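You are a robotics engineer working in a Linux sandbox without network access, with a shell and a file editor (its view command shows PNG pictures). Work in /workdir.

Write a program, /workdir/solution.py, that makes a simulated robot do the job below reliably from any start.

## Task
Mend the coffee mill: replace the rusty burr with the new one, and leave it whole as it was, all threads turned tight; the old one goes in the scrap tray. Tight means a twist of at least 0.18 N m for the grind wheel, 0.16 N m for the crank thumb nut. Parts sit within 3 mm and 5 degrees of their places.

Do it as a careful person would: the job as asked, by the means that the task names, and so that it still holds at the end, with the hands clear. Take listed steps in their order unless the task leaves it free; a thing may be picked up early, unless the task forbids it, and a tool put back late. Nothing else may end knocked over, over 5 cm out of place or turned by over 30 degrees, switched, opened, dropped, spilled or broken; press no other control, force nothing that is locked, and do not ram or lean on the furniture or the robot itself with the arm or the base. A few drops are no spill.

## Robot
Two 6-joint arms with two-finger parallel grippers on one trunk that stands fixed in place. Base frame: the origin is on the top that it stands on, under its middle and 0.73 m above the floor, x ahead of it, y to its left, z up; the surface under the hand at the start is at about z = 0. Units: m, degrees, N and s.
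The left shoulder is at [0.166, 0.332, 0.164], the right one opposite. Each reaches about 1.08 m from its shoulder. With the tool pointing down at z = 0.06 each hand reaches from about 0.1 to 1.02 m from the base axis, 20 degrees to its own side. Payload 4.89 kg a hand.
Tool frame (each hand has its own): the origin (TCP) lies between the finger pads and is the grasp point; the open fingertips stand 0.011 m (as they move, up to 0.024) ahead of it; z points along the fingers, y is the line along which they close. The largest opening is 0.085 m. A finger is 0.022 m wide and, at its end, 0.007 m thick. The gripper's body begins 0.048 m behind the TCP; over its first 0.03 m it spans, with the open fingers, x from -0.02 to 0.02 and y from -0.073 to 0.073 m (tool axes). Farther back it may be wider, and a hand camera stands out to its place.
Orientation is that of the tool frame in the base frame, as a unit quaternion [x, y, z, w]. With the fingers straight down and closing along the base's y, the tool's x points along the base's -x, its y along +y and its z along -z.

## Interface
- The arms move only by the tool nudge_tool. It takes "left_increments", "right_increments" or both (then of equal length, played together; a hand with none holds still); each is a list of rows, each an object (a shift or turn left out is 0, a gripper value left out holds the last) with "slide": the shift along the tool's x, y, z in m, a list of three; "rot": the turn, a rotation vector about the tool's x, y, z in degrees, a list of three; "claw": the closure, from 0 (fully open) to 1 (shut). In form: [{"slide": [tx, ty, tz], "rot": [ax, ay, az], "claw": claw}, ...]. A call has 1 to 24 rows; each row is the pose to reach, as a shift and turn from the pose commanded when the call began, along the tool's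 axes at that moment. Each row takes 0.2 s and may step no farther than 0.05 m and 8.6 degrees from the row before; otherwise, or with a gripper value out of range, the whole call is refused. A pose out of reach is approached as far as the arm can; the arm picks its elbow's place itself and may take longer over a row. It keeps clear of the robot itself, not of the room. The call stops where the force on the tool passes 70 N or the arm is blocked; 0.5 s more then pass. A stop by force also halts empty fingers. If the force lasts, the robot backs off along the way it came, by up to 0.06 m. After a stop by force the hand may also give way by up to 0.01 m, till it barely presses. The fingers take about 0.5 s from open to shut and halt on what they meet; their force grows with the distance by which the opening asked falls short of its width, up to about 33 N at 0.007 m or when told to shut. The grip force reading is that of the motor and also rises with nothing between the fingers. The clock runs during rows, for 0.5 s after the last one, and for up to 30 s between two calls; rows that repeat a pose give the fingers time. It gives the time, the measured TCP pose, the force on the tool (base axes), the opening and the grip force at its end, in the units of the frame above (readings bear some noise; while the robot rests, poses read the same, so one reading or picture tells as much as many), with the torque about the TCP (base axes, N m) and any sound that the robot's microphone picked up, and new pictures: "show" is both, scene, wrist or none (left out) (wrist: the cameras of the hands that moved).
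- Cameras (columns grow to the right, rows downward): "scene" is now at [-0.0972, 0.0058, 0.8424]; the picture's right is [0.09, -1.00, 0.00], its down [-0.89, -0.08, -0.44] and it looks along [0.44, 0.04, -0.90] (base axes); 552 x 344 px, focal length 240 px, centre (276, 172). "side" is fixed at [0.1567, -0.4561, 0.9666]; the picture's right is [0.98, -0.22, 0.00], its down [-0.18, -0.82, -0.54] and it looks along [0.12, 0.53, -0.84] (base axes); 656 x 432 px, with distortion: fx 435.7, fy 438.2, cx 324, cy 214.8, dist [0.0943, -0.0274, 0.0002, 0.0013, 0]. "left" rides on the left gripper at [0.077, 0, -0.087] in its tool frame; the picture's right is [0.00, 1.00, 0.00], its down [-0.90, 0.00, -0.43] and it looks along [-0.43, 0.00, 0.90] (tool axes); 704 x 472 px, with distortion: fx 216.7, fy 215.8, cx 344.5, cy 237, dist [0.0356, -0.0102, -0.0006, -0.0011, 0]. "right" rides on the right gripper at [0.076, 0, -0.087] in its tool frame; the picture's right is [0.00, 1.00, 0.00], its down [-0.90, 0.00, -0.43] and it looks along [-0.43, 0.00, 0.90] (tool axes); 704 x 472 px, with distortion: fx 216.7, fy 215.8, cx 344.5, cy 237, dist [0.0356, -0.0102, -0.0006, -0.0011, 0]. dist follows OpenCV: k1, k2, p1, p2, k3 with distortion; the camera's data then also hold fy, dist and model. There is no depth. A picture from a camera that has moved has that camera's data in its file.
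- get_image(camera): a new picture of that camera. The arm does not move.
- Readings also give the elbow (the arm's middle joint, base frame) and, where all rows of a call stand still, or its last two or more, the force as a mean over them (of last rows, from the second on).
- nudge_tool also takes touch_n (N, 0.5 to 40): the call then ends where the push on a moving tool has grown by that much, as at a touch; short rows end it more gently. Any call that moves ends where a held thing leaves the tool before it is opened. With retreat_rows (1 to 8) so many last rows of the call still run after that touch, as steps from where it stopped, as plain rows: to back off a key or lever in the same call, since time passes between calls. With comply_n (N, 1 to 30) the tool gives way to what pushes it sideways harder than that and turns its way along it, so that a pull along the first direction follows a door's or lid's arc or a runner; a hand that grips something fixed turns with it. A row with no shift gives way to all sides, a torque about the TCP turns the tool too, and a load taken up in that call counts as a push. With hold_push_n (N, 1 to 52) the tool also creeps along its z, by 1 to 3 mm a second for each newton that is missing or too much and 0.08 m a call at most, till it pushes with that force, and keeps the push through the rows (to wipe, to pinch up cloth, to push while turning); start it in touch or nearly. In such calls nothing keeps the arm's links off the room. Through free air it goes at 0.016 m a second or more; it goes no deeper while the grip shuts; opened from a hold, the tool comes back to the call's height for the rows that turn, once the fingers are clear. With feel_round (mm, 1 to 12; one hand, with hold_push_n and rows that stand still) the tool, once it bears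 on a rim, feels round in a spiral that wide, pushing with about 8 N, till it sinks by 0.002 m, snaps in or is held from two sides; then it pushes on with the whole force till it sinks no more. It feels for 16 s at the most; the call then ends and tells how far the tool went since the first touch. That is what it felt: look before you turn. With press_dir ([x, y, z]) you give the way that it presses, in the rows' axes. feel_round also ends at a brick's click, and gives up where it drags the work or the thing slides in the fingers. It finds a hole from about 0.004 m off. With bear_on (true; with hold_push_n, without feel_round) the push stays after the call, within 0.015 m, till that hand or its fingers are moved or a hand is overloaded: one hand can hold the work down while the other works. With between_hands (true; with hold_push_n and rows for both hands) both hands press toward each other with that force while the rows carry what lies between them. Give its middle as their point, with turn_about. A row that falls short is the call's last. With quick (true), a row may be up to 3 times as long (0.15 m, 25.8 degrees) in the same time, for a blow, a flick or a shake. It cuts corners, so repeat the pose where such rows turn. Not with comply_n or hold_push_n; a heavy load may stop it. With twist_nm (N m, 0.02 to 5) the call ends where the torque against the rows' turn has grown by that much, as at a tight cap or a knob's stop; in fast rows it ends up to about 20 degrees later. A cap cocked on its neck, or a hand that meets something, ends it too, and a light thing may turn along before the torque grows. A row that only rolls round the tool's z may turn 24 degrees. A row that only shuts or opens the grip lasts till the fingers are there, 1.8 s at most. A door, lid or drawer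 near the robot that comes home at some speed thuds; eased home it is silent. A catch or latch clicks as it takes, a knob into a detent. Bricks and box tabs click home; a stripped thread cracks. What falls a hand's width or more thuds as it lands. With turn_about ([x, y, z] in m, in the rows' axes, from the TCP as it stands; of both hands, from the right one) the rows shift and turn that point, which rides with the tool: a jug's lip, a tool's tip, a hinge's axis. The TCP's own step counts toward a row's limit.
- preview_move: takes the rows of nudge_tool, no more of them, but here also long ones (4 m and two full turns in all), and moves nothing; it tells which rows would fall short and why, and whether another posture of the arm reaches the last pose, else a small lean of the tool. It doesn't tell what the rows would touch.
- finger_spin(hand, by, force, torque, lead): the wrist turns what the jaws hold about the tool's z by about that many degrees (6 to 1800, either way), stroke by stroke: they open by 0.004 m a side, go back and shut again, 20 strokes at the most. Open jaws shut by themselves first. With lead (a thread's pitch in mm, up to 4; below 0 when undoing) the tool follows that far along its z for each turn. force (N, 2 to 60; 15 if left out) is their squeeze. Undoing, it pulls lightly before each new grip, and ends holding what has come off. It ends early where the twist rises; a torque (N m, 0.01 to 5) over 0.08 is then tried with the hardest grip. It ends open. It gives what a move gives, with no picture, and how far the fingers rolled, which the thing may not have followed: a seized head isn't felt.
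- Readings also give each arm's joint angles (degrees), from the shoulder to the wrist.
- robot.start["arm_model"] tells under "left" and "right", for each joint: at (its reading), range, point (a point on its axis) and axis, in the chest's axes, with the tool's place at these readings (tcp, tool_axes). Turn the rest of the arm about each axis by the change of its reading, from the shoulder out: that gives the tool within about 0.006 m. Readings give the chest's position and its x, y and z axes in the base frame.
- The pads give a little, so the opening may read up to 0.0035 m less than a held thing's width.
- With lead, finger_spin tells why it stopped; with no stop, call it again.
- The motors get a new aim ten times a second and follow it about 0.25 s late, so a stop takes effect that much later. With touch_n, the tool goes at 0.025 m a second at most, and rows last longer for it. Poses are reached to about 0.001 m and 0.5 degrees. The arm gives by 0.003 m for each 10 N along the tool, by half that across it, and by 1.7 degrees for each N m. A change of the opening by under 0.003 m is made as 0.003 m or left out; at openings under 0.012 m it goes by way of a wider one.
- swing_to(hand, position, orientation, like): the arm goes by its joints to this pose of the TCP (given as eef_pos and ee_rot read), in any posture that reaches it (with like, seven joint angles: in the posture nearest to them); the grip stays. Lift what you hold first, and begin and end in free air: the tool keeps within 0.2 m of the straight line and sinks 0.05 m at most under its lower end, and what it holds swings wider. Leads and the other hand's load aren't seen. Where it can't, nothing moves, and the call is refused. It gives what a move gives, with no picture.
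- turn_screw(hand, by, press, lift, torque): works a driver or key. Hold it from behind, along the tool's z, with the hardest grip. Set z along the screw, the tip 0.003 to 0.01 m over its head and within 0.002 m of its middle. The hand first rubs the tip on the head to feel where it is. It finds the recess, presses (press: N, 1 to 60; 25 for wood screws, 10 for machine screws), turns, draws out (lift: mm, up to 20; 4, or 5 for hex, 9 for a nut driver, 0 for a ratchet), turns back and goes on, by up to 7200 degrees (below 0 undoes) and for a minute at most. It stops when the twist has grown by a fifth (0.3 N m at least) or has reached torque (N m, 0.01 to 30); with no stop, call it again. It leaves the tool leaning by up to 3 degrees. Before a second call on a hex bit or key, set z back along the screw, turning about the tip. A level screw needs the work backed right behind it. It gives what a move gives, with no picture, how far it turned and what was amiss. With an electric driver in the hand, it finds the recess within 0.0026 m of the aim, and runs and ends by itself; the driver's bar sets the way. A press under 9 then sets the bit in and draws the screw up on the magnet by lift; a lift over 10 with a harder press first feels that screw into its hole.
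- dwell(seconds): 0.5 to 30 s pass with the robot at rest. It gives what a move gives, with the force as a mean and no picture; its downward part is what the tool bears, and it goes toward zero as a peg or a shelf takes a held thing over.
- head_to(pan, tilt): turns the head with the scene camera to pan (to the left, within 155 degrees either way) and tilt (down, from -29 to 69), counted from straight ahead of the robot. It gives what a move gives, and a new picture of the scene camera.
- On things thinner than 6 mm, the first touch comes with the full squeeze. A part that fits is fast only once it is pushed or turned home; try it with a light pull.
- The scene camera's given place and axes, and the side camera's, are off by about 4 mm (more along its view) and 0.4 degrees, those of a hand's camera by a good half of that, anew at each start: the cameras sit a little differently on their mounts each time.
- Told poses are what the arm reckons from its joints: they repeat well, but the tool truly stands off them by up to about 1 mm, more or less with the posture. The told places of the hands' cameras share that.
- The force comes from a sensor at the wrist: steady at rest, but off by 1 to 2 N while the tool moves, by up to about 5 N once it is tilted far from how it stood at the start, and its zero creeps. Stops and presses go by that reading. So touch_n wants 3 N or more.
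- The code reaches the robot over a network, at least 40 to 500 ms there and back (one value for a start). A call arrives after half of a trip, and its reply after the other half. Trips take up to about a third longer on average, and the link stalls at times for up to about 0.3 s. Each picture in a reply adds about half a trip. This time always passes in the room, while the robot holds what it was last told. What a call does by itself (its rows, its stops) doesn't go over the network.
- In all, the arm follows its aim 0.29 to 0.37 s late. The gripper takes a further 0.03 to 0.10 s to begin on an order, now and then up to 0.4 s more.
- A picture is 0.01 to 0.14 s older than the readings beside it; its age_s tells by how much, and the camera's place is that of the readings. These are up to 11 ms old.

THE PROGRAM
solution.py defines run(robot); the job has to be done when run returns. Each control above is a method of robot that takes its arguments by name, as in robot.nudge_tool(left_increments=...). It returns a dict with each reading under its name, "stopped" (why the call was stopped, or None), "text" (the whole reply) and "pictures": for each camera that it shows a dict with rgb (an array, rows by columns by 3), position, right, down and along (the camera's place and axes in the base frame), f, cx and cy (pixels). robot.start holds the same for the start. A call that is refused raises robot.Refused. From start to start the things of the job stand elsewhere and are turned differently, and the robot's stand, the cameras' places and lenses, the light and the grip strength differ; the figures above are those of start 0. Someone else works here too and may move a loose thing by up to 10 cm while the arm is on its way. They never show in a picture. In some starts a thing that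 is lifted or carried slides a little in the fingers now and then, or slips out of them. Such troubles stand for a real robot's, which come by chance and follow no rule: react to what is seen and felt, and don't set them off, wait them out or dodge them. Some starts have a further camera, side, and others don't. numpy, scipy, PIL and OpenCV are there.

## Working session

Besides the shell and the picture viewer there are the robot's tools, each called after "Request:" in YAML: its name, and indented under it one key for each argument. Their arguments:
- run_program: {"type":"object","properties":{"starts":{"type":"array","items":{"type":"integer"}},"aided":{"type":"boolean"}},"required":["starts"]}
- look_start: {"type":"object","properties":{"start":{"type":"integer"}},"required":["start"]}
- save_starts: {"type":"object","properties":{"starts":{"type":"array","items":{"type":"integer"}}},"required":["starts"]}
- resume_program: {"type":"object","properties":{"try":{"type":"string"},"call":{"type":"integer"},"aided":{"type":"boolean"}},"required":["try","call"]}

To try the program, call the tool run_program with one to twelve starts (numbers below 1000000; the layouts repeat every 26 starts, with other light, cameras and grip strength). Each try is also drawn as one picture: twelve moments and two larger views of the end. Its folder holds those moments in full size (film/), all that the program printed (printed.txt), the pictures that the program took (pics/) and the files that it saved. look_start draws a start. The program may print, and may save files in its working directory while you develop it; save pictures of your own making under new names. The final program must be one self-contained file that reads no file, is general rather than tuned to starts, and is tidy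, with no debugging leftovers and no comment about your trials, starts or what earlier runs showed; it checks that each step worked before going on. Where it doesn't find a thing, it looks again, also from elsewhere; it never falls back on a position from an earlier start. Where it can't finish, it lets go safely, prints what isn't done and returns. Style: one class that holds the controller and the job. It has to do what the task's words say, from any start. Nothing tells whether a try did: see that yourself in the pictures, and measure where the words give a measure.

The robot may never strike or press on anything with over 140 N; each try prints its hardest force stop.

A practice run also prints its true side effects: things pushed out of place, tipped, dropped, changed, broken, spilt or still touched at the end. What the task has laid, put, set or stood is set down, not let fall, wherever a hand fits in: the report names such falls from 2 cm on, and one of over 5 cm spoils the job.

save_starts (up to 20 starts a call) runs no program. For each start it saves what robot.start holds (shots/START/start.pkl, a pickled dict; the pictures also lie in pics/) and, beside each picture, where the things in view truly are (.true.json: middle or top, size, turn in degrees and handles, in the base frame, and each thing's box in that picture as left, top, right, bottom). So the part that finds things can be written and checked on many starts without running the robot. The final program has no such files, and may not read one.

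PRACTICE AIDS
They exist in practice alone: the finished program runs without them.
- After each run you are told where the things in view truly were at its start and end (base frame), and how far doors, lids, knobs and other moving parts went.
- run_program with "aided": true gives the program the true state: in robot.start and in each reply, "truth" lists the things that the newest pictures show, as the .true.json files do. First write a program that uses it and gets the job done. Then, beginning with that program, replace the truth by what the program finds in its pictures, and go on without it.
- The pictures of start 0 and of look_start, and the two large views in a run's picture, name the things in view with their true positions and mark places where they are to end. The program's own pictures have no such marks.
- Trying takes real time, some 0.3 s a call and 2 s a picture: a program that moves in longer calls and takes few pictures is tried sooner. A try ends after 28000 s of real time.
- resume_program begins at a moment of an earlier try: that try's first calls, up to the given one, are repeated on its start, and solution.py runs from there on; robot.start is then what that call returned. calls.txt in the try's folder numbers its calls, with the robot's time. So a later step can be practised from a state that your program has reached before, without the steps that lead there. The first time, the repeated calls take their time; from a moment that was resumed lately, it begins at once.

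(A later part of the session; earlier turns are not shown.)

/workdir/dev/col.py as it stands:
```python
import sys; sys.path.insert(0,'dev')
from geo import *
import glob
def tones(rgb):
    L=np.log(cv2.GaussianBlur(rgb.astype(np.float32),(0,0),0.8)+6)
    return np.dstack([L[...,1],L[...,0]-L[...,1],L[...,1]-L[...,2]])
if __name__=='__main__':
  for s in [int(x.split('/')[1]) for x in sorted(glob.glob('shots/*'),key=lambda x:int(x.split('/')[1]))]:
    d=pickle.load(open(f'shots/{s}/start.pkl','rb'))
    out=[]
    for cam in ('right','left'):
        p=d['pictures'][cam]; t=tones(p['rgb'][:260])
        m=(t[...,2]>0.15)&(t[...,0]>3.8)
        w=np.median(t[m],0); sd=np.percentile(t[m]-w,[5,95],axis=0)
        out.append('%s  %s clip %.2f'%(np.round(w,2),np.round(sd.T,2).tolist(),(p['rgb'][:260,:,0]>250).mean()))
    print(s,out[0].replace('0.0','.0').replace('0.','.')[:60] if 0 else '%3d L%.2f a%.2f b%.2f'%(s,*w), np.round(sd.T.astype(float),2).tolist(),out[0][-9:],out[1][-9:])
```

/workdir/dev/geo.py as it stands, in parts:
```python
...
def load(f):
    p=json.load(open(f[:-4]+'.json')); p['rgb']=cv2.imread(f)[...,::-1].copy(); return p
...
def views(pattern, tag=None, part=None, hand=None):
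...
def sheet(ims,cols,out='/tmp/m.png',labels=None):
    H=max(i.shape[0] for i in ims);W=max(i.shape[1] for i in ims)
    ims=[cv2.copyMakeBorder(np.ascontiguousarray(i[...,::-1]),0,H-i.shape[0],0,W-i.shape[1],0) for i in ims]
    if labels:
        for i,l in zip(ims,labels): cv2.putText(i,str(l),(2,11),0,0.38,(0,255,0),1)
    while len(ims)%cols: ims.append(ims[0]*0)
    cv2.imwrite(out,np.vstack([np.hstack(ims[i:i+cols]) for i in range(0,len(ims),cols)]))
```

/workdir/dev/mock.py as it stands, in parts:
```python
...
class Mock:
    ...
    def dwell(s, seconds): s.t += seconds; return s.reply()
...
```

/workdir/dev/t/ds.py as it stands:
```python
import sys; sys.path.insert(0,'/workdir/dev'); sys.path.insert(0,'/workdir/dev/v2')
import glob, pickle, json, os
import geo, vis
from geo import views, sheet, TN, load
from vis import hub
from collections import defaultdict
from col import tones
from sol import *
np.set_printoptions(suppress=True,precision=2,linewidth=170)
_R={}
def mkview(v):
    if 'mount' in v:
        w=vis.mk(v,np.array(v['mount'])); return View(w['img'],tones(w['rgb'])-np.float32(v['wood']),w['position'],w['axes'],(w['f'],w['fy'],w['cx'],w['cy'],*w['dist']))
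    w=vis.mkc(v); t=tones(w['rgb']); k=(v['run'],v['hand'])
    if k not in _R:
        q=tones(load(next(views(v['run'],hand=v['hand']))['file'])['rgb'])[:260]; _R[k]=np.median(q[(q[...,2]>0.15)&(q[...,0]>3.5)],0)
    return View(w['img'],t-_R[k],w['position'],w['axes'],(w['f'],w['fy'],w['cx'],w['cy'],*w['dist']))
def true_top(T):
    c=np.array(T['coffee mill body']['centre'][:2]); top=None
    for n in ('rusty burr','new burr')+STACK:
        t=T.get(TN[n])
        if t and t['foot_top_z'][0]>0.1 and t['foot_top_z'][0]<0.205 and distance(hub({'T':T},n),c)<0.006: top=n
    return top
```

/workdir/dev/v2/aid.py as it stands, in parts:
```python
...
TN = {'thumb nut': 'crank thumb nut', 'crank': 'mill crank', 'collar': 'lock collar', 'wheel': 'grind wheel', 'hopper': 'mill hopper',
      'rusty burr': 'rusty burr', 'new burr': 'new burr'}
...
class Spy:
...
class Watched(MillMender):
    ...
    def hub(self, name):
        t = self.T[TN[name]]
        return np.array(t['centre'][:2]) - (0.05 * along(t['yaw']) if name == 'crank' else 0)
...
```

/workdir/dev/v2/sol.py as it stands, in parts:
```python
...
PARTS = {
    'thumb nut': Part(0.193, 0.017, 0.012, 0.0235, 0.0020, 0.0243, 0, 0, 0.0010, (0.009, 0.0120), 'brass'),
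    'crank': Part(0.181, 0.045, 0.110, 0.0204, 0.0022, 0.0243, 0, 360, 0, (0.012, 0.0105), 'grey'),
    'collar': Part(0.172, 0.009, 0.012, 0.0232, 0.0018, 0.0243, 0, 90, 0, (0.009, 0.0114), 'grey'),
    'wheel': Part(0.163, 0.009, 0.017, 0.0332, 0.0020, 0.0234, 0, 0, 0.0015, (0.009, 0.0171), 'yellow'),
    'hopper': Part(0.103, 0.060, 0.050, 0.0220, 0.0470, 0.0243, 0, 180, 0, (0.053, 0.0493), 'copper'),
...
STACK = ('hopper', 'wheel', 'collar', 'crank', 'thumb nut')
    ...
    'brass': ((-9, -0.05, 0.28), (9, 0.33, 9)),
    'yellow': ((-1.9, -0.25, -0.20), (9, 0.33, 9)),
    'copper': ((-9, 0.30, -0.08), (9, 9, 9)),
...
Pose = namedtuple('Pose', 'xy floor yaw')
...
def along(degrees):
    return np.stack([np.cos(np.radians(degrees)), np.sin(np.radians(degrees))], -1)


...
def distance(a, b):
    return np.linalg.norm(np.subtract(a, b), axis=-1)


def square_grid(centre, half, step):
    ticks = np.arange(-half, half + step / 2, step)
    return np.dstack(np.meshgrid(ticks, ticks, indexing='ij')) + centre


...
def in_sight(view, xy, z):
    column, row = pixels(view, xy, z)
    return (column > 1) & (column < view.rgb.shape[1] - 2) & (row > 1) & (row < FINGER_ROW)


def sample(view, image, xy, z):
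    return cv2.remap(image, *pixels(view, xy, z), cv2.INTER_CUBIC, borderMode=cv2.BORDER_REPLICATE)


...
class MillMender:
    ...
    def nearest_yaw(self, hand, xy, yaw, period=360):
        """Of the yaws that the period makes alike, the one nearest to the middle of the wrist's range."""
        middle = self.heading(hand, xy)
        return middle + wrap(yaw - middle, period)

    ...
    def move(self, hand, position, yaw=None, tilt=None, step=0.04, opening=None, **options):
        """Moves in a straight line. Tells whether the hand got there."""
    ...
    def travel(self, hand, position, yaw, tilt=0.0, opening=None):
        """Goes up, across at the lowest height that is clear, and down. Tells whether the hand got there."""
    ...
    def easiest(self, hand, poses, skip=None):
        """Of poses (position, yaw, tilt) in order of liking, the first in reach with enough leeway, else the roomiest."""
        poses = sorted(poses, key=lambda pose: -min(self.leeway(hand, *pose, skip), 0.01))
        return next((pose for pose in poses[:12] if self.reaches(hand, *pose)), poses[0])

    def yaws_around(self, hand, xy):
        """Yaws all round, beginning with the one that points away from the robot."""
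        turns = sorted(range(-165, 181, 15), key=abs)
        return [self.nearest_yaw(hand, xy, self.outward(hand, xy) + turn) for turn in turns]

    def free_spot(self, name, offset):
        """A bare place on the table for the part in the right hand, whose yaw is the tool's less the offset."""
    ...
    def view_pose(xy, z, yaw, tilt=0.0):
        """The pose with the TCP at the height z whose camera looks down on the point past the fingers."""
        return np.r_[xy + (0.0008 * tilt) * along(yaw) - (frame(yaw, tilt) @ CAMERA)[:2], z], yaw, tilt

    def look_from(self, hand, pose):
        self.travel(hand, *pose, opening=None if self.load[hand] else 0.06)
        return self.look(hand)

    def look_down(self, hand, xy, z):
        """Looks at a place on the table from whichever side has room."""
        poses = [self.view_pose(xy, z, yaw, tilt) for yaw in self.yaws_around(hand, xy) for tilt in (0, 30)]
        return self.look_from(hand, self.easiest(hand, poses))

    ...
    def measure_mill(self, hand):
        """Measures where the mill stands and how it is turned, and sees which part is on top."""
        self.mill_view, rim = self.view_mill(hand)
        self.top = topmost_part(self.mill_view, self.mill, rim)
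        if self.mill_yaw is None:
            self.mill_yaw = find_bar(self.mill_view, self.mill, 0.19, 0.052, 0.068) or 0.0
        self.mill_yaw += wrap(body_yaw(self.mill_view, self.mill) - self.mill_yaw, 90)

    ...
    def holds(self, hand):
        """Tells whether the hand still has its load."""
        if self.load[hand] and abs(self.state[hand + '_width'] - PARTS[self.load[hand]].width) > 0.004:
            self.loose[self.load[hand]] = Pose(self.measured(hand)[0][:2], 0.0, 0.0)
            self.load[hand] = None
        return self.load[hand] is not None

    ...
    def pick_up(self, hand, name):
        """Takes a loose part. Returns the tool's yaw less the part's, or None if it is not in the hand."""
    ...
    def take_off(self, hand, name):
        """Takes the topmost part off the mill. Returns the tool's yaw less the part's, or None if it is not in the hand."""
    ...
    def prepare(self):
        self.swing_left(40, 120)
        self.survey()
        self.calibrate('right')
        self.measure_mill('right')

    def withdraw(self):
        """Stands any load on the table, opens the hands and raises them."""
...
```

View /tmp/m.png

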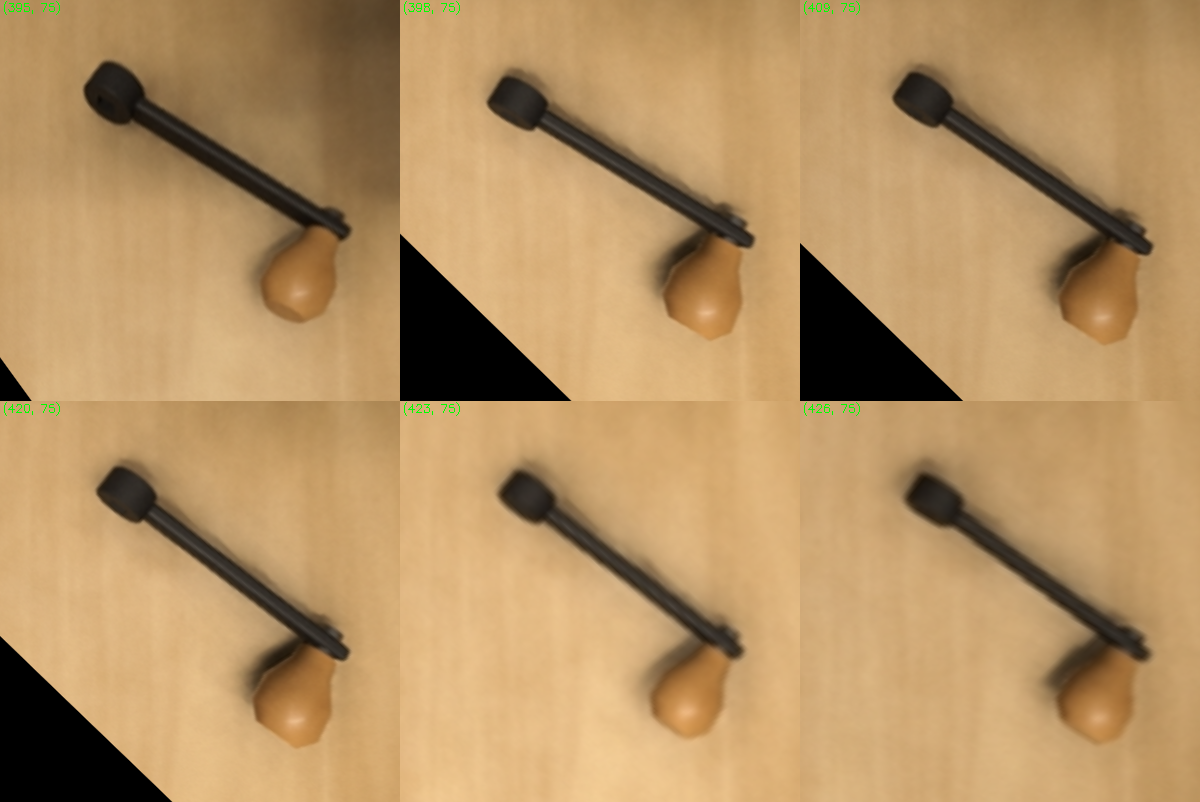

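```bash
cd /workdir/dev/v2 && cat > drop.py <<'EOF'


class Dropper(Watched):
    def probe(self, hand, tag): pass
    def truth_of(self, name, xy):
        for z in (0.28, 0.38):
            self.T.pop(TN[name], None)
            self.look_down('right', xy, z)
            if TN[name] in self.T: return self.T[TN[name]]
    def drops(self, name, offset, rng):
        part = PARTS[name]; hand = 'right'; res = []
        for k in range(4):
            xy, yaw = self.free_spot(name, offset)
            way = (xy - self.mill) / distance(xy, self.mill)
            tilt = part.tilt if k == 0 else rng.uniform(25, 55)
            z = 0.215 if k == 0 else rng.uniform(0.08, 0.2)
            start = np.r_[xy - 0.05 * way * (k == 0), z + part.level + part.ahead]
            self.travel(hand, start, yaw, tilt)
            if self.holds(hand):
                self.held.add(TN[name])
                self.move(hand, self.aim[hand][0] + np.r_[0.08 * way * (k == 0), 0.001], opening=0.05)
            self.load[hand] = None
            self.robot.dwell(seconds=3)
            t = self.truth_of(name, xy)
            if t is None: res.append('lost'); break
            c = np.array(t['centre'][:2]); res.append('%d(%.0fcm z%.0f)' % (t['tilt'], distance(c, xy) * 100, t['centre'][2] * 1000))
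            self.loose[name] = Pose(self.hub(name), 0.0, t['yaw'])
            if t['tilt'] > 5:
                yaws = self.yaws_around(hand, c)
                base = self.easiest(hand, [self.view_pose(c, 0.12, y) for y in yaws])
                self.look_from(hand, base)
                for turn in (90, -90):
                    poses = [self.view_pose(c + 0.05 * along(y), 0.10, y, 0) for y in (self.nearest_yaw(hand, c, base[1] + turn + d) for d in (0, 20, -20, 40, -40))]
                    self.look_from(hand, self.easiest(hand, poses))
                break
            try: offset = self.pick_up(hand, name)
            except RuntimeError: res.append('notfound'); break
            if offset is None: break
        print(name, *res)
    def mend(self):
        rng = np.random.default_rng(int(abs(self.state['right_eef_pos'][0]) * 1e5 + self.state['head pan, tilt'][0] * 100) % 9973)
        self.prepare()
        for name in STACK[::-1] + ('rusty burr', 'new burr'):
            try:
                offset = self.take_off('right', name) if name != 'new burr' else self.pick_up('right', name)
                if offset is not None: self.drops(name, offset, rng)
                self.measure_mill('right')
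            except RuntimeError as e:
                print(name, e); self.withdraw()


def run(robot):
    try:
        Dropper(Spy(robot)).mend()
    except Exception:
        print(traceback.format_exc()[-700:])
EOF
python - <<'EOF'
s=open('/workdir/dev/v2/sol.py').read()
s=s.replace("""    'yellow': ((-1.9, -0.25, -0.20), (9, 0.33, 9)),""","""    'yellow': ((-1.9, -0.35, -0.50), (9, 0.33, 9)),""")
open('/workdir/dev/v2/sol.py','w').write(s)
EOF
cat sol.py aid.py drop.py > /workdir/solution.py; python -c "import ast;ast.parse(open('/workdir/solution.py').read())"
```

```text
(no output)
```

Request:
run_program:
  starts: [108,109,111,113,115,119,120,123]
  aided: true

```text
start 108: the program ran to its end; ended at 508 s after 316 calls; force stops 2, the hardest at 70 N; side effects: cmill burr worn was dropped, not set down; cmill nut was dropped, not set down; cmill wheel was dropped, not set down; cmill hopper was dropped, not set down; cmill burr was dropped, not set down; cmill crank was dropped, not set down; picture: runs/022_start108/film.png
truly, at the start (base frame, m): coffee mill body middle [0.368, -0.18, 0.102], turned -93.0 degrees; new burr middle [0.259, -0.331, 0.02], turned -107.0 degrees; mill hopper middle [0.368, -0.18, 0.133], turned -93.0 degrees; lock collar middle [0.368, -0.18, 0.176], turned -93.0 degrees; mill crank middle [0.366, -0.23, 0.203], turned -93.0 degrees; grind wheel middle [0.368, -0.18, 0.168], turned -93.0 degrees; crank thumb nut middle [0.368, -0.18, 0.201], turned -93.0 degrees; rusty burr middle [0.368, -0.18, 0.119], turned -93.0 degrees; cmill scrap top [0.274, 0.375, 0.004], turned -60.0 degrees; coffee mill leaflet middle [0.62, 0.079, 0.133], turned -100.0 degrees; coffee mill drawer middle [0.348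, -0.179, 0.028], slid to 0.0 (shut 0.0, open 0.06)
truly, at the end (base frame, m): 
truly, parts that move: coffee mill drawer slides from 0 (shut) to 60 (open) mm: 0 at the start, 0 to 0 on the way, 0 at the end
! 66 thumb nut drops heard: thud
! 81 thumb nut travel<drops heard: thud | stopped in row 7 (right hand): the held thing left the tool; the commanded pose is now the measured one
thumb nut 0(10cm z9) 180(3cm z9)
! 106 crank drops heard: thud
! 123 crank travel<drops stopped in row 3 (right hand): the force on the tool passed its limit at 70 N (the readings are from after the stop); the commande
crank 75(7cm z13)
! 137 collar drops heard: thud
! 154 collar drops heard: thud
! 165 collar travel<drops stopped in row 4 (right hand): the force on the tool passed its limit at 70 N (the readings are from after the stop); the commande
collar 0(6cm z5) 180(10cm z5)
! 213 wheel drops heard: thud
! 229 wheel travel<drops heard: thud | stopped in row 10 (right hand): the held thing left the tool; the commanded pose is now the measured one
! 246 wheel drops heard: thud
wheel 0(5cm z5) 0(4cm z5) lost
! 265 hopper drops heard: thud
hopper lost
274 mill err [ 2.1 -0.1] yaw 0.5 top rusty burr / rusty burr
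! 284 rusty burr drops heard: thud
rusty burr lost
293 mill err [ 2.4 -0.4] yaw 0.2 top None / None
297 found new burr at [ 0.25 -0.33] err [-8.9  1. ] yaw 0.0 floor 0.004/0.004 tilt 0 calls 4
! 307 new burr drops heard: thud
new burr lost
316 mill err [ 2.4 -0.5] yaw 0.2 top None / None

start 109: the program ran to its end; ended at 499 s after 376 calls; force stops 0; side effects: cmill wheel was dropped, not set down; cmill crank was dropped, not set down; cmill nut was dropped, not set down; picture: runs/022_start109/film.png
truly, at the start (base frame, m): coffee mill body middle [0.277, -0.079, 0.102], turned -72.0 degrees; new burr middle [0.243, -0.288, 0.02], turned -68.0 degrees; mill hopper middle [0.277, -0.079, 0.133], turned -72.0 degrees; lock collar middle [0.277, -0.08, 0.176], turned -72.0 degrees; mill crank middle [0.293, -0.126, 0.203], turned -72.0 degrees; grind wheel middle [0.277, -0.079, 0.168], turned -72.0 degrees; crank thumb nut middle [0.277, -0.079, 0.201], turned -72.0 degrees; rusty burr middle [0.277, -0.079, 0.119], turned -72.0 degrees; cmill scrap top [0.24, 0.424, 0.004], turned -103.0 degrees; coffee mill leaflet middle [0.618, 0.053, 0.133], turned -87.0 degrees
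truly, at the end (base frame, m): coffee mill body middle [0.134, -0.032, 0.102], turned -56.0 degrees; new burr middle [0.241, -0.289, 0.02], turned -69.0 degrees; mill hopper middle [0.133, -0.032, 0.133], turned -45.0 degrees; lock collar middle [0.279, -0.347, 0.005], turned -18.0 degrees; mill crank middle [0.512, -0.254, 0.013], turned -158.0 degrees; grind wheel middle [0.106, -0.526, 0.016], turned -152.0 degrees; crank thumb nut middle [0.302, -0.29, 0.011], turned -43.0 degrees; rusty burr middle [0.133, -0.032, 0.119], turned -61.0 degrees; cmill scrap top [0.24, 0.424, 0.004], turned -103.0 degrees; blue parts tray middle [0.237, -0.289, 0.006], turned -71.0 degrees; coffee mill drawer middle [0.116, -0.044, 0.028], slid to 0.0001 (shut 0.0, open 0.06)
truly, parts that move: coffee mill drawer slides from 0 (shut) to 60 (open) mm: 0 at the start, 0 to 0.1 on the way, 0.1 at the end
ach, : row 1 (row 1: the arm can't take that pose from this posture; short by 0.03 m and 7.0 degrees)
! 343 rusty burr travel<view_mill<measure_mill right hand out of reach, : row 1 (row 1: the arm can't take that pose from this posture; short by 0.029 m and 7.0 degrees)
! 345 rusty burr travel<view_mill<measure_mill right hand out of reach, : row 1 (row 1: the arm can't take that pose from this posture; short by 0.037 m and 2.0 degrees)
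rusty burr the mill is lost from sight
! 354 new burr travel<look_down<find right hand out of reach, : row 2 (row 2: the arm can't take that pose from this posture; short by 0.031 m and 7.0 degrees)
355 found new burr at [ 0.24  -0.287] err [-1.3  2.2] yaw 0.0 floor 0.004/0.004 tilt 0 calls 9
! 368 new burr travel<grasp<pick_up the right forearm leant on something, up to 29 N | stopped in row 11 (right hand): the arm was blocked (forearm on something outsi
368 no grip on new burr
! 369 new burr travel<view_mill<measure_mill the right forearm leant on something, up to 76 N | stopped in row 3 (right hand): the arm was blocked (forearm on something outsid
370 MOVED coffee mill body [0.277, -0.08, 0.102] -71.0 -> [0.237, -0.061, 0.102] -67.0 tilt 0
370 MOVED mill hopper [0.277, -0.08, 0.133] -71.0 -> [0.237, -0.061, 0.133] -63.0 tilt 0
370 MOVED rusty burr [0.277, -0.08, 0.119] -71.0 -> [0.237, -0.06, 0.119] -71.0 tilt 0
! 371 new burr travel<view_mill<measure_mill the right forearm leant on something, up to 75 N | stopped in row 3 (right hand): the arm was blocked (forearm on something outsid
372 MOVED coffee mill body [0.237, -0.061, 0.102] -67.0 -> [0.184, -0.042, 0.102] -61.0 tilt 0
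372 MOVED mill hopper [0.237, -0.061, 0.133] -63.0 -> [0.184, -0.042, 0.133] -55.0 tilt 0
372 MOVED rusty burr [0.237, -0.06, 0.119] -71.0 -> [0.184, -0.041, 0.119] -65.0 tilt 0
! 373 new burr travel<view_mill<measure_mill the right forearm leant on something, up to 46 N | stopped in row 4 (right hand): the arm was blocked (forearm on something outsid
374 MOVED coffee mill body [0.184, -0.042, 0.102] -61.0 -> [0.133, -0.033, 0.103] -56.0 tilt 0
374 MOVED mill hopper [0.184, -0.042, 0.133] -55.0 -> [0.132, -0.033, 0.133] -44.0 tilt 0
374 MOVED rusty burr [0.184, -0.041, 0.119] -65.0 -> [0.132, -0.033, 0.119] -61.0 tilt 0
! 375 new burr travel<view_mill<measure_mill the right forearm leant on something, up to 65 N | stopped in row 2 (right hand): the arm was blocked (forearm on something outsid
376 mill err [-2.7 -2.3] yaw 0.2 top crank / hopper

start 111: the program ran to its end; ended at 617 s after 393 calls; force stops 1, the hardest at 70 N; side effects: cmill burr worn was dropped, not set down; cmill wheel was dropped, not set down; cmill crank was dropped, not set down; cmill burr was dropped, not set down; cmill nut was dropped, not set down; cmill hopper was dropped, not set down; picture: runs/022_start111/film.png
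truly, at the start (base frame, m): coffee mill body middle [0.23, -0.083, 0.102], turned -144.0 degrees; new burr middle [0.239, -0.302, 0.02], turned -114.0 degrees; mill hopper middle [0.23, -0.083, 0.133], turned -144.0 degrees; mill crank middle [0.19, -0.112, 0.203], turned -144.0 degrees; grind wheel middle [0.23, -0.083, 0.168], turned -144.0 degrees; crank thumb nut middle [0.23, -0.083, 0.201], turned -144.0 degrees; rusty burr middle [0.23, -0.083, 0.119], turned -144.0 degrees; cmill scrap top [0.283, 0.352, 0.004], turned -89.0 degrees; coffee mill leaflet middle [0.648, 0.066, 0.133], turned -88.0 degrees
truly, at the end (base frame, m): coffee mill body middle [0.231, -0.086, 0.102], turned -142.0 degrees; new burr middle [0.415, -0.092, 0.015], turned 103.0 degrees; mill hopper middle [0.153, 0.022, 0.039], turned 77.0 degrees; lock collar middle [0.299, -0.04, 0.005], turned -166.0 degrees; mill crank middle [0.46, -0.152, 0.013], turned 177.0 degrees; grind wheel middle [0.326, -0.034, 0.009], turned 40.0 degrees; crank thumb nut middle [0.344, -0.075, 0.009], turned -94.0 degrees; rusty burr middle [0.305, -0.237, 0.015], turned -38.0 degrees; cmill scrap top [0.283, 0.352, 0.004], turned -89.0 degrees; coffee mill drawer middle [0.218, -0.07, 0.028], slid to 0.0 (shut 0.0, open 0.06); blue parts tray middle [0.229, -0.301, 0.006], turned -111.0 degrees; coffee mill leaflet middle [0.648, 0.066, 0.133], turned -88.0 degrees; scrap tray middle [0.283, 0.352, 0.015], turned -89.0 degrees
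truly, parts that move: coffee mill drawer slides from 0 (shut) to 60 (open) mm: 0 at the start, 0 to 0 on the way, 0 at the end
! 66 thumb nut drops heard: thud
! 82 thumb nut drops heard: thud
thumb nut 0(4cm z9) 180(11cm z9)
! 109 crank drops heard: thud
crank 75(9cm z13)
! 139 collar drops heard: thud
! 158 collar drops heard: thud
collar 0(6cm z5) 180(10cm z5)
! 216 wheel drops heard: thud
! 233 wheel drops heard: thud
237 MOVED lock collar [0.307, -0.034, 0.005] -168.0 -> [0.299, -0.04, 0.005] -166.0 tilt 180
wheel 0(6cm z5) 16(9cm z9)
! 263 hopper drops heard: thud
! 279 hopper drops heard: thud
283 MOVED blue parts tray [0.239, -0.302, 0.006] -114.0 -> [0.229, -0.301, 0.006] -111.0 tilt 0
! 295 hopper drops heard: thud
! 311 hopper drops heard: thud
hopper 0(3cm z30) 0(6cm z30) 0(3cm z30) 0(2cm z30)
! 330 rusty burr travel<grasp<take_off heard: thud
! 339 rusty burr drops heard: thud
! 349 rusty burr travel<drops the right forearm leant on something, up to 25 N
! 350 rusty burr travel<drops the right forearm leant on something, up to 25 N | stopped in row 4 (right hand): the force on the tool passed its limit at 70 N (
! 355 rusty burr travel<drops the right forearm leant on something, up to 18 N
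rusty burr 111(11cm z15)
379 MOVED mill hopper [0.284, 0.036, 0.039] -119.0 -> [0.153, 0.022, 0.039] 77.0 tilt 62
new burr 111(14cm z15)

start 113: the program ran to its end; ended at 633 s after 374 calls; force stops 1, the hardest at 98 N; side effects: cmill burr worn was dropped, not set down; cmill wheel was dropped, not set down; cmill crank was dropped, not set down; cmill hopper was dropped, not set down; cmill nut was dropped, not set down; cmill burr was dropped, not set down; picture: runs/022_start113/film.png
truly, at the start (base frame, m): coffee mill body middle [0.33, -0.157, 0.102], turned -69.0 degrees; new burr middle [0.254, -0.362, 0.02], turned -126.0 degrees; mill hopper middle [0.33, -0.157, 0.133], turned -69.0 degrees; lock collar middle [0.33, -0.157, 0.176], turned -69.0 degrees; mill crank middle [0.348, -0.203, 0.203], turned -69.0 degrees; grind wheel middle [0.33, -0.157, 0.168], turned -69.0 degrees; crank thumb nut middle [0.33, -0.157, 0.201], turned -69.0 degrees; rusty burr middle [0.33, -0.157, 0.119], turned -69.0 degrees; cmill scrap top [0.244, 0.354, 0.004], turned -61.0 degrees; coffee mill leaflet middle [0.621, 0.022, 0.133], turned -97.0 degrees
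truly, at the end (base frame, m): coffee mill body middle [0.334, -0.149, 0.102], turned -65.0 degrees; new burr middle [0.512, -0.298, 0.015], turned 77.0 degrees; mill hopper middle [0.403, -0.257, 0.03], turned -112.0 degrees; lock collar middle [0.159, -0.075, 0.005], turned -102.0 degrees; mill crank middle [0.318, 0.105, 0.013], turned -85.0 degrees; grind wheel middle [0.348, -0.315, 0.005], turned -33.0 degrees; crank thumb nut middle [0.31, -0.022, 0.011], turned -136.0 degrees; rusty burr middle [0.204, -0.016, 0.015], turned 15.0 degrees; cmill scrap top [0.244, 0.354, 0.004], turned -61.0 degrees; coffee mill drawer middle [0.315, -0.158, 0.028], slid to 0.0 (shut 0.0, open 0.06); coffee mill leaflet middle [0.621, 0.022, 0.133], turned -97.0 degrees; blue parts tray middle [0.254, -0.363, 0.006], turned -126.0 degrees
truly, parts that move: coffee mill drawer slides from 0 (shut) to 60 (open) mm: 0 at the start, 0 to 0 on the way, 0 at the end
! 66 thumb nut drops heard: thud
thumb nut 90(6cm z11)
! 93 crank drops heard: thud
crank 75(7cm z13)
! 118 collar drops heard: thud
! 135 collar drops heard: thud
! 153 collar drops heard: thud
collar 0(6cm z5) 0(17cm z5) 180(10cm z5)
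! 210 wheel drops heard: thud
! 227 wheel drops heard: thud
! 244 wheel drops heard: thud
! 255 wheel travel<drops stopped in row 4 (right hand): the force on the tool passed its limit at 98 N (the readings are from after the stop); the commande
wheel 0(7cm z5) 0(6cm z5) 180(8cm z5)
! 276 hopper drops heard: thud
hopper 136(13cm z48)
! 306 rusty burr drops heard: thud
! 322 rusty burr drops heard: thud
rusty burr 0(6cm z16) 111(3cm z15)
! 351 new burr drops heard: thud
370 MOVED mill hopper [0.386, -0.249, 0.034] -110.0 -> [0.403, -0.257, 0.03] -112.0 tilt 180
new burr 111(6cm z15)

start 115: the program ran to its end; ended at 586 s after 359 calls; force stops 0; side effects: cmill burr worn was dropped, not set down; cmill hopper was dropped, not set down; cmill crank was dropped, not set down; cmill burr was dropped, not set down; cmill nut was dropped, not set down; cmill wheel was dropped, not set down; picture: runs/022_start115/film.png
truly, at the start (base frame, m): coffee mill body middle [0.187, -0.087, 0.102], turned -79.0 degrees; new burr middle [0.225, -0.39, 0.02], turned -59.0 degrees; mill hopper middle [0.187, -0.087, 0.133], turned -79.0 degrees; lock collar middle [0.187, -0.087, 0.176], turned -79.0 degrees; mill crank middle [0.196, -0.135, 0.203], turned -79.0 degrees; grind wheel middle [0.187, -0.087, 0.168], turned -79.0 degrees; crank thumb nut middle [0.187, -0.087, 0.201], turned -79.0 degrees; rusty burr middle [0.187, -0.087, 0.119], turned -79.0 degrees; cmill scrap top [0.266, 0.286, 0.004], turned -86.0 degrees
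truly, at the end (base frame, m): coffee mill body middle [0.189, -0.086, 0.102], turned -78.0 degrees; new burr middle [0.285, 0.063, 0.015], turned -33.0 degrees; mill hopper middle [0.444, -0.073, 0.039], turned 43.0 degrees; lock collar middle [0.448, -0.114, 0.005], turned 5.0 degrees; mill crank middle [0.421, 0.19, 0.013], turned 164.0 degrees; grind wheel middle [0.299, -0.06, 0.005], turned 108.0 degrees; crank thumb nut middle [0.433, -0.138, 0.011], turned 146.0 degrees; rusty burr middle [0.216, 0.083, 0.015], turned 10.0 degrees; cmill scrap top [0.266, 0.286, 0.004], turned -86.0 degrees; coffee mill drawer middle [0.169, -0.09, 0.028], slid to 0.0 (shut 0.0, open 0.06); scrap tray middle [0.266, 0.286, 0.015], turned -86.0 degrees; coffee mill leaflet middle [0.634, -0.07, 0.133], turned -97.0 degrees
truly, parts that move: coffee mill drawer slides from 0 (shut) to 60 (open) mm: 0 at the start, 0 to 0 on the way, 0 at the end
! 64 thumb nut travel<drops heard: thud | stopped in row 22 (right hand): the held thing left the tool; the commanded pose is now the measured one
! 80 thumb nut drops heard: thud
thumb nut 0(5cm z9) 90(11cm z11)
crank 75(11cm z13)
! 136 collar drops heard: thud
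collar 90(5cm z12)
! 189 wheel drops heard: thud
! 206 wheel drops heard: thud
210 MOVED lock collar [0.328, -0.069, 0.012] 28.0 -> [0.453, -0.085, 0.012] -2.0 tilt 90
wheel 0(5cm z5) 180(9cm z5)
! 234 hopper drops heard: thud
! 250 hopper drops heard: thud
254 MOVED lock collar [0.453, -0.085, 0.012] -2.0 -> [0.448, -0.114, 0.005] 5.0 tilt 0
hopper 0(1cm z30) 63(13cm z39)
! 279 rusty burr drops heard: thud
rusty burr 111(4cm z15)
! 311 new burr drops heard: thud
! 327 new burr drops heard: thud
! 343 new burr drops heard: thud
new burr 0(5cm z16) 0(2cm z16) 111(6cm z15)

start 119: the program ran to its end; ended at 751 s after 433 calls; force stops 1, the hardest at 115 N; side effects: cmill lock on the floor; cmill burr worn was dropped, not set down; cmill wheel was dropped, not set down; cmill burr was dropped, not set down; cmill crank was dropped, not set down; cmill nut was dropped, not set down; picture: runs/022_start119/film.png
truly, at the start (base frame, m): coffee mill body middle [0.23, -0.087, 0.102], turned -45.0 degrees; new burr middle [0.221, -0.327, 0.02], turned -110.0 degrees; mill hopper middle [0.23, -0.087, 0.133], turned -45.0 degrees; lock collar middle [0.23, -0.087, 0.176], turned -45.0 degrees; mill crank middle [0.265, -0.122, 0.203], turned -45.0 degrees; grind wheel middle [0.23, -0.087, 0.168], turned -45.0 degrees; crank thumb nut middle [0.23, -0.087, 0.201], turned -45.0 degrees; rusty burr middle [0.23, -0.087, 0.119], turned -45.0 degrees; cmill scrap top [0.266, 0.463, 0.004], turned -73.0 degrees
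truly, at the end (base frame, m): coffee mill body middle [0.23, -0.086, 0.102], turned -43.0 degrees; new burr middle [0.225, 0.083, 0.015], turned 114.0 degrees; mill hopper middle [0.314, 0.026, 0.03], turned 121.0 degrees; lock collar middle [0.75, 1.198, -0.725], turned -64.0 degrees; mill crank middle [0.37, -0.246, 0.009], turned 13.0 degrees; grind wheel middle [0.246, 0.002, 0.011], turned 118.0 degrees; crank thumb nut middle [0.367, 0.004, 0.011], turned 86.0 degrees; rusty burr middle [0.427, -0.359, 0.015], turned -86.0 degrees; cmill scrap top [0.266, 0.463, 0.004], turned -73.0 degrees; coffee mill drawer middle [0.216, -0.101, 0.028], slid to 0.0 (shut 0.0, open 0.06); blue parts tray middle [0.221, -0.327, 0.006], turned -110.0 degrees; coffee mill leaflet middle [0.633, 0.096, 0.133], turned -82.0 degrees
truly, parts that move: coffee mill drawer slides from 0 (shut) to 60 (open) mm: 0 at the start, 0 to 0 on the way, 0 at the end
! 85 thumb nut drops heard: thud
! 103 thumb nut drops heard: thud
thumb nut 0(5cm z9) 90(4cm z11)
! 133 crank drops heard: thud
crank 161(10cm z9)
! 158 collar drops heard: thud
! 176 collar drops heard: thud
! 190 collar travel<drops stopped in row 4 (right hand): the force on the tool passed its limit at 115 N (the readings are from after the stop); the command
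collar 0(6cm z5) 90(6cm z12)
! 230 wheel drops heard: thud
! 247 wheel drops heard: thud
wheel 0(5cm z5) 23(12cm z11)
! 278 hopper drops heard: thud
! 294 hopper drops heard: thud
! 310 hopper drops heard: thud
! 326 hopper drops heard: thud
hopper 0(6cm z30) 0(6cm z30) 0(6cm z30) 0(4cm z30)
! 345 rusty burr travel<grasp<take_off heard: thud, thud
! 346 rusty burr travel<grasp<take_off heard: thud
! 354 rusty burr drops heard: thud
358 MOVED lock collar [0.292, 0.037, 0.012] 137.0 -> [0.75, 1.198, -0.725] -64.0 tilt 0
! 370 rusty burr drops heard: thud
! 386 rusty burr drops heard: thud
rusty burr 0(6cm z16) 0(3cm z16) 111(1cm z15)
! 417 new burr drops heard: thud
new burr 111(5cm z15)

start 120: the program ran to its end; ended at 663 s after 353 calls; force stops 2, the hardest at 130 N; side effects: cmill burr worn was dropped, not set down; cmill wheel was dropped, not set down; cmill hopper was dropped, not set down; cmill nut was dropped, not set down; cmill crank was dropped, not set down; cmill burr was dropped, not set down; picture: runs/022_start120/film.png
truly, at the start (base frame, m): coffee mill body middle [0.262, -0.114, 0.102], turned -20.0 degrees; new burr middle [0.253, -0.412, 0.02], turned -91.0 degrees; mill hopper middle [0.262, -0.114, 0.133], turned -20.0 degrees; lock collar middle [0.262, -0.115, 0.176], turned -20.0 degrees; mill crank middle [0.308, -0.131, 0.203], turned -20.0 degrees; grind wheel middle [0.262, -0.114, 0.168], turned -20.0 degrees; crank thumb nut middle [0.262, -0.114, 0.201], turned -20.0 degrees; rusty burr middle [0.262, -0.114, 0.119], turned -20.0 degrees; cmill scrap top [0.265, 0.32, 0.004], turned -68.0 degrees; coffee mill leaflet middle [0.623, 0.043, 0.133], turned -98.0 degrees; coffee mill drawer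 middle [0.255, -0.134, 0.028], slid to 0.0 (shut 0.0, open 0.06)
truly, at the end (base frame, m): coffee mill body middle [0.239, -0.129, 0.102], turned -22.0 degrees; new burr middle [0.285, 0.054, 0.015], turned -6.0 degrees; mill hopper middle [0.362, -0.212, 0.039], turned 98.0 degrees; lock collar middle [0.284, -0.018, 0.005], turned 54.0 degrees; mill crank middle [0.294, -0.298, 0.013], turned -37.0 degrees; grind wheel middle [0.2, 0.043, 0.005], turned 157.0 degrees; crank thumb nut middle [0.27, 0.003, 0.011], turned 145.0 degrees; rusty burr middle [0.307, -0.002, 0.018], turned -70.0 degrees; cmill scrap top [0.265, 0.32, 0.004], turned -68.0 degrees; coffee mill leaflet middle [0.623, 0.043, 0.133], turned -98.0 degrees; blue parts tray middle [0.253, -0.413, 0.006], turned -91.0 degrees
truly, parts that move: coffee mill drawer slides from 0 (shut) to 60 (open) mm: 0 at the start, 0 to 0.2 on the way, 0.1 at the end
! 66 thumb nut drops heard: thud
! 77 thumb nut grasp<pick_up<drops the right forearm leant on something, up to 26 N
! 78 thumb nut jaws<grasp<pick_up the right forearm leant on something, up to 23 N
! 79 thumb nut pick_up<drops the right forearm leant on something, up to 21 N
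! 96 thumb nut travel<drops stopped in row 4 (right hand): the force on the tool passed its limit at 85 N (the readings are from after the stop); the commande
thumb nut 0(4cm z9) 90(8cm z11)
! 109 crank drops heard: thud
! 120 crank travel<drops stopped in row 4 (right hand): the force on the tool passed its limit at 130 N (the readings are from after the stop); the command
121 MOVED coffee mill body [0.262, -0.115, 0.102] -20.0 -> [0.239, -0.126, 0.102] -22.0 tilt 0
121 MOVED mill hopper [0.262, -0.115, 0.133] -20.0 -> [0.239, -0.126, 0.133] -22.0 tilt 0
121 MOVED lock collar [0.262, -0.115, 0.177] -20.0 -> [0.239, -0.126, 0.177] -22.0 tilt 0
121 MOVED grind wheel [0.262, -0.115, 0.168] -20.0 -> [0.239, -0.126, 0.168] -22.0 tilt 0
121 MOVED rusty burr [0.262, -0.115, 0.119] -20.0 -> [0.239, -0.125, 0.119] -24.0 tilt 0
crank 75(9cm z13)
! 140 collar drops heard: thud
! 157 collar drops heard: thud
! 177 collar drops heard: thud
collar 0(5cm z5) 0(10cm z5) 180(8cm z5)
! 233 wheel drops heard: thud
! 250 wheel drops heard: thud
wheel 0(5cm z5) 180(5cm z5)
! 278 hopper drops heard: thud
hopper 62(28cm z39)
! 304 rusty burr drops heard: thud
308 MOVED lock collar [0.293, -0.012, 0.005] 53.0 -> [0.284, -0.018, 0.005] 54.0 tilt 180
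rusty burr 130(7cm z18)
! 337 new burr drops heard: thud
new burr 111(6cm z15)

start 123: the simulator could not run this start; take another
```

```bash
cd /workdir/runs && for s in 108 109 111 113 119 120; do echo "== $s"; grep -v "^#" 022_start$s/calls.log | grep -B1 -E "passed its limit|leant|out of reach" | cut -c1-150 | head -7; done; python - <<'EOF'
import pickle
s=pickle.load(open('/workdir/shots/4/start.pkl','rb'))
import json
print(json.dumps(s['arm_model']['right']))
EOF
```

```text
== 108
122 t204 crank travel<drops r [0.729 -0.3805 0.3137] F[-20.8 8.7 -3.7] M[-0.74 -1.55 0.72] w60.4 j -8 22 -4 
123 t205 crank travel<drops r [0.7308 -0.3836 0.2879] F[-1.7 0.1 -0.7] M[-0.04 -0.15 0.02] w60.4 j -8 21 -4 stopped in row 3 (right hand): the force o
--
164 t259 collar travel<drops r [0.2697 -0.2417 0.2595] F[0.7 -0.2 -0.3] M[0.03 0.09 -0.01] w59.7 j 12 -36 -113 
165 t260 collar travel<drops r [0.27 -0.2415 0.1218] F[-1.1 0.8 2.3] M[-0.04 -0.04 0.03] w59.7 j 11 -30 -113 stopped in row 4 (right hand): the force 
== 109
320 t469 wheel travel<view_mill<measure_mill r [0.0493 -0.6395 0.3143] F[-0.6 0.4 0.3] M[-0.09 -0.06 0] w60.0 j -130 -46 -14 
321 t471 wheel travel<view_mill<measure_mill r [0.089 -0.5514 0.3138] F[-0.3 0.7 0.5] M[-0.14 -0.03 0] w60.0 j -164 -70 -73 right hand out of reach, a
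323 t472 wheel travel<view_mill<measure_mill r [0.09 -0.5511 0.3138] F[-0.2 0.9 0.7] M[-0.15 -0.04 0] w60.0 j -164 -70 -73 right hand out of reach, ap
325 t473 wheel travel<view_mill<measure_mill r [0.09 -0.5503 0.3136] F[-0.2 0.9 1.1] M[-0.16 -0.04 0] w60.0 j -165 -70 -74 right hand out of reach, ap
327 t474 wheel travel<view_mill<measure_mill r [0.0913 -0.5503 0.3139] F[-0.4 0.9 1.1] M[-0.13 -0.05 -0.01] w60.0 j -165 -70 -74 right hand out of rea
329 t476 hopper travel<grasp<take_off r [0.0917 -0.5496 0.314] F[0.2 0.1 0.2] M[-0.04 0.01 0] w36.9 j -165 -70 -75 right hand out of reach, approached
330 t477 hopper travel<view_mill<measure_mill r [0.0928 -0.5494 0.314] F[0 1.1 0.2] M[-0.19 0.01 0] w60.0 j -165 -70 -75 right hand out of reach, appr
== 111
348 t559 rusty burr travel<drops r [0.3668 -0.1906 0.2601] F[-0.9 0 -0.4] M[0.02 -0.14 -0.02] w60.0 j 16 -17 -20 
349 t563 rusty burr travel<drops r [0.1992 -0.1677 0.2596] F[-0.5 -0.2 -0.3] M[0.05 -0.08 -0.01] w60.0 j 34 -34 -113 the right forearm leant on someth
350 t564 rusty burr travel<drops r [0.1992 -0.1671 0.1219] F[-0.6 -0.2 3.5] M[0.03 -0.12 -0.02] w60.4 j 34 -27 -113 the right forearm leant on somethi
355 t566 rusty burr travel<drops r [0.1991 -0.1669 0.2591] F[-0.2 0.2 -0.3] M[-0.03 -0.04 -0.05] w60.0 j 34 -34 -113 the right forearm leant on someth
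== 113
254 t456 wheel travel<drops r [0.2663 -0.2184 0.2594] F[0.3 -0.2 -0.2] M[0.04 0.05 0.02] w59.6 j 17 -34 -113 
255 t458 wheel travel<drops r [0.2701 -0.2162 0.1284] F[-0.7 0.7 6] M[0.1 -0.17 0.05] w76.4 j 16 -29 -114 stopped in row 4 (right hand): the force on 
== 119
189 t328 collar travel<drops r [0.1732 -0.0094 0.2599] F[-0.5 1.1 0.4] M[-0.17 -0.03 0.01] w60.4 j 56 -11 -145 
190 t330 collar travel<drops r [0.1736 -0.007 0.132] F[0.7 0.4 0.4] M[-0.08 0.13 0.01] w63.3 j 56 -3 -144 stopped in row 4 (right hand): the force on 
== 120
76 t154 thumb nut travel<grasp<pick_up r [0.3165 0.0154 0.0463] F[0.1 -0.6 0.3] M[0.08 0.01 0] w38.4 j 44 16 132 
77 t156 thumb nut grasp<pick_up<drops r [0.3178 0.0165 0.0292] F[0.3 -0.6 0.8] M[0.08 0.03 -0.01] w38.4 j 44 18 132 the right forearm leant on somethi
78 t157 thumb nut jaws<grasp<pick_up r [0.3179 0.0161 0.029] F[-0.4 -1.1 1.1] M[0.08 -0.04 0.01] w23.6 j 44 18 132 the right forearm leant on somethin
79 t158 thumb nut pick_up<drops r [0.3163 0.0153 0.0569] F[-0.1 -0.7 -0.3] M[0.1 -0.03 -0.02] w23.6 j 44 15 132 the right forearm leant on something, 
--
95 t187 thumb nut travel<drops r [0.3465 -0.0986 0.2603] F[0 0.2 0.2] M[-0.03 0 -0.01] w59.5 j 30 -10 83 
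96 t189 thumb nut travel<drops r [0.3518 -0.0953 0.1588] F[0 -0.2 6.2] M[-0.1 0.12 -0.02] w64.3 j 31 -3 84 stopped in row 4 (right hand): the force on
{"at": [-10.77, -15.68, 0.0, 86.38, 70.87, 89.97, -10.58], "range": [[-170.0, 170.0], [-95.0, 112.0], [0.0, 0.0], [2.0, 164.0], [-66.0, 273.0], [-170.0, 170.0], [-175.0, 175.0]], "point": [[0.06, -0.42, 0.0], [0.0858, -0.2844, 0.0], [0.0858, -0.2844, 0.0], [-0.0515, -0.3917, 0.4092], [0.312, -0.4608, 0.5387], [0.3357, -0.3361, 0.5387], [0.4342, -0.3547, 0.439]], "axis": [[0.0, 0.0, 1.0], [0.1869, 0.9824, 0.0], [0.0, 0.0, 0.0], [0.1869, 0.9824, 0.0], [-0.1869, -0.9824, 0.0], [-0.9824, 0.1869, -0.0029], [0.003, 0.0, -1.0]], "slides": [false, false, false, false, false, false, false], "tcp": [0.4347, -0.3548, 0.297], "tool_axes": [[-1.0, 0.0034, -0.003], [0.0034, 1.0, 0.0], [0.003, 0.0, -1.0]]}
```

View /workdir/runs/022_start108/film.png

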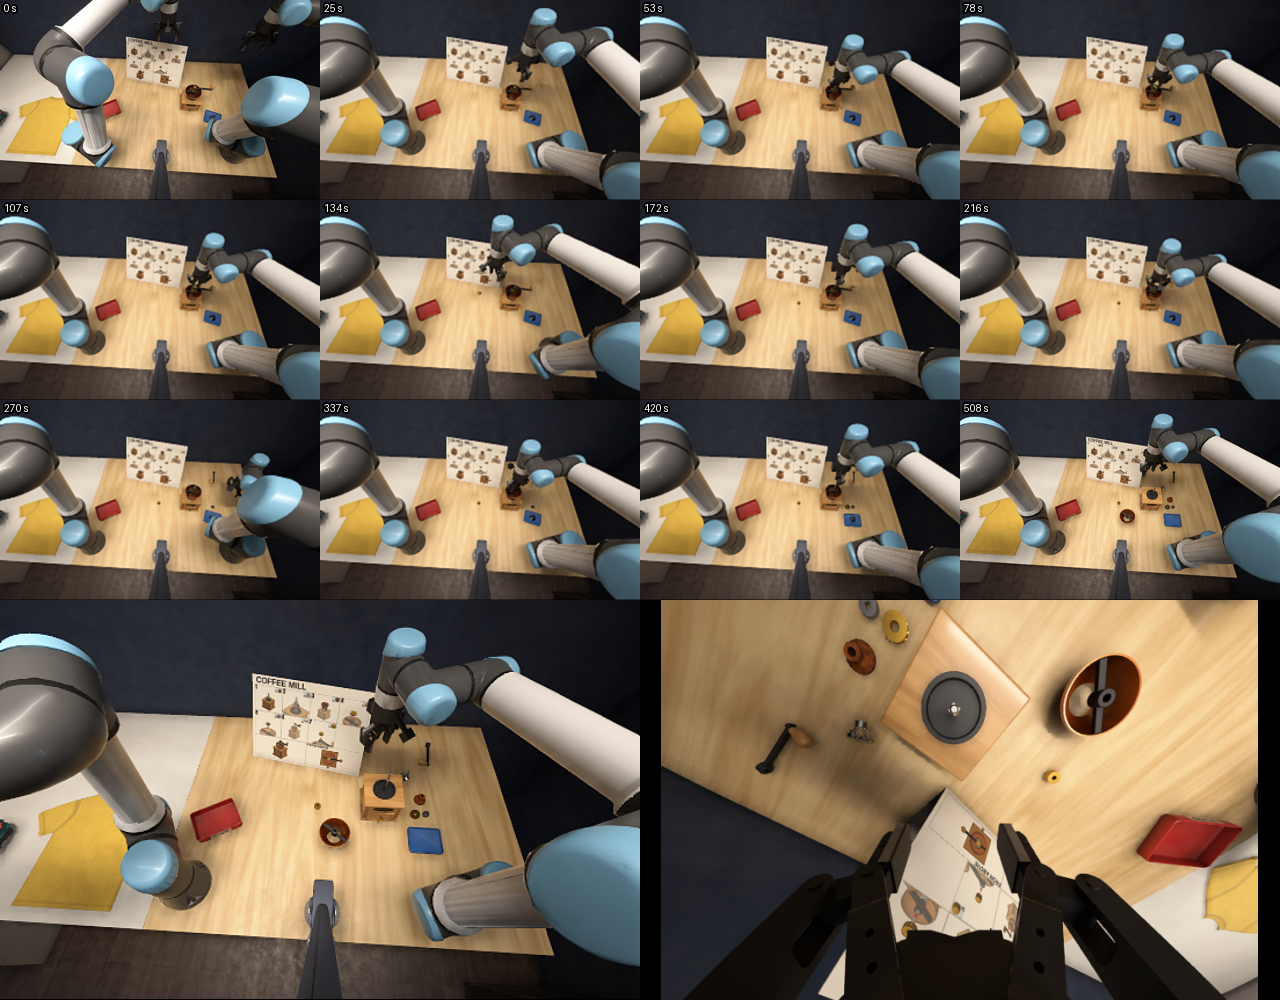

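```bash
cd /workdir/dev/t && cat > dv.py <<'EOF'
from ds import *
import sys
def near(names,tilts,half,res,maxn=24,cols=8,maxz=0.2,pat='022_*'):
    ims=[];lab=[];seen=defaultdict(int)
    for v in views(pat):
        for n in names:
            t=v['T'].get(TN[n])
            if not t or not tilts(t['tilt']) or t['centre'][2]>0.07 or v['load']==n: continue
            V=mkview(v); c=np.array(t['centre'])
            if np.linalg.norm(V.origin-c)>maxz+0.07 or not in_sight(V,c[None,:2],c[2])[0]: continue
            k=(v['run'],n,t['tilt']); seen[k]+=1
            if seen[k]>3: continue
            g=square_grid(c[:2],half,res)[::-1,::-1]
            ims.append(np.clip(sample(V,V.rgb,g,c[2]),0,255).astype(np.uint8)); lab.append('%s %s %d'%(v['run'][-3:],n[:5],t['tilt']))
    return ims[:maxn],lab[:maxn]
if __name__=='__main__':
    I=[];L=[]
    for names,f,n in ((['thumb nut'],lambda t:t>170,8),(['thumb nut'],lambda t:80<t<100,8),(['thumb nut'],lambda t:t<3,8),(['collar'],lambda t:t>170,8),(['collar'],lambda t:t<3,8),(['wheel'],lambda t:t>170,8),(['wheel'],lambda t:t<3,8)):
        a,b=near(names,f,0.022,0.00025,n)
        while len(a)<n: a.append(a[0]*0); b.append('')
        I+=a;L+=b
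    sheet(I,8,labels=L)
EOF
python dv.py
```

```text
(no output)
```

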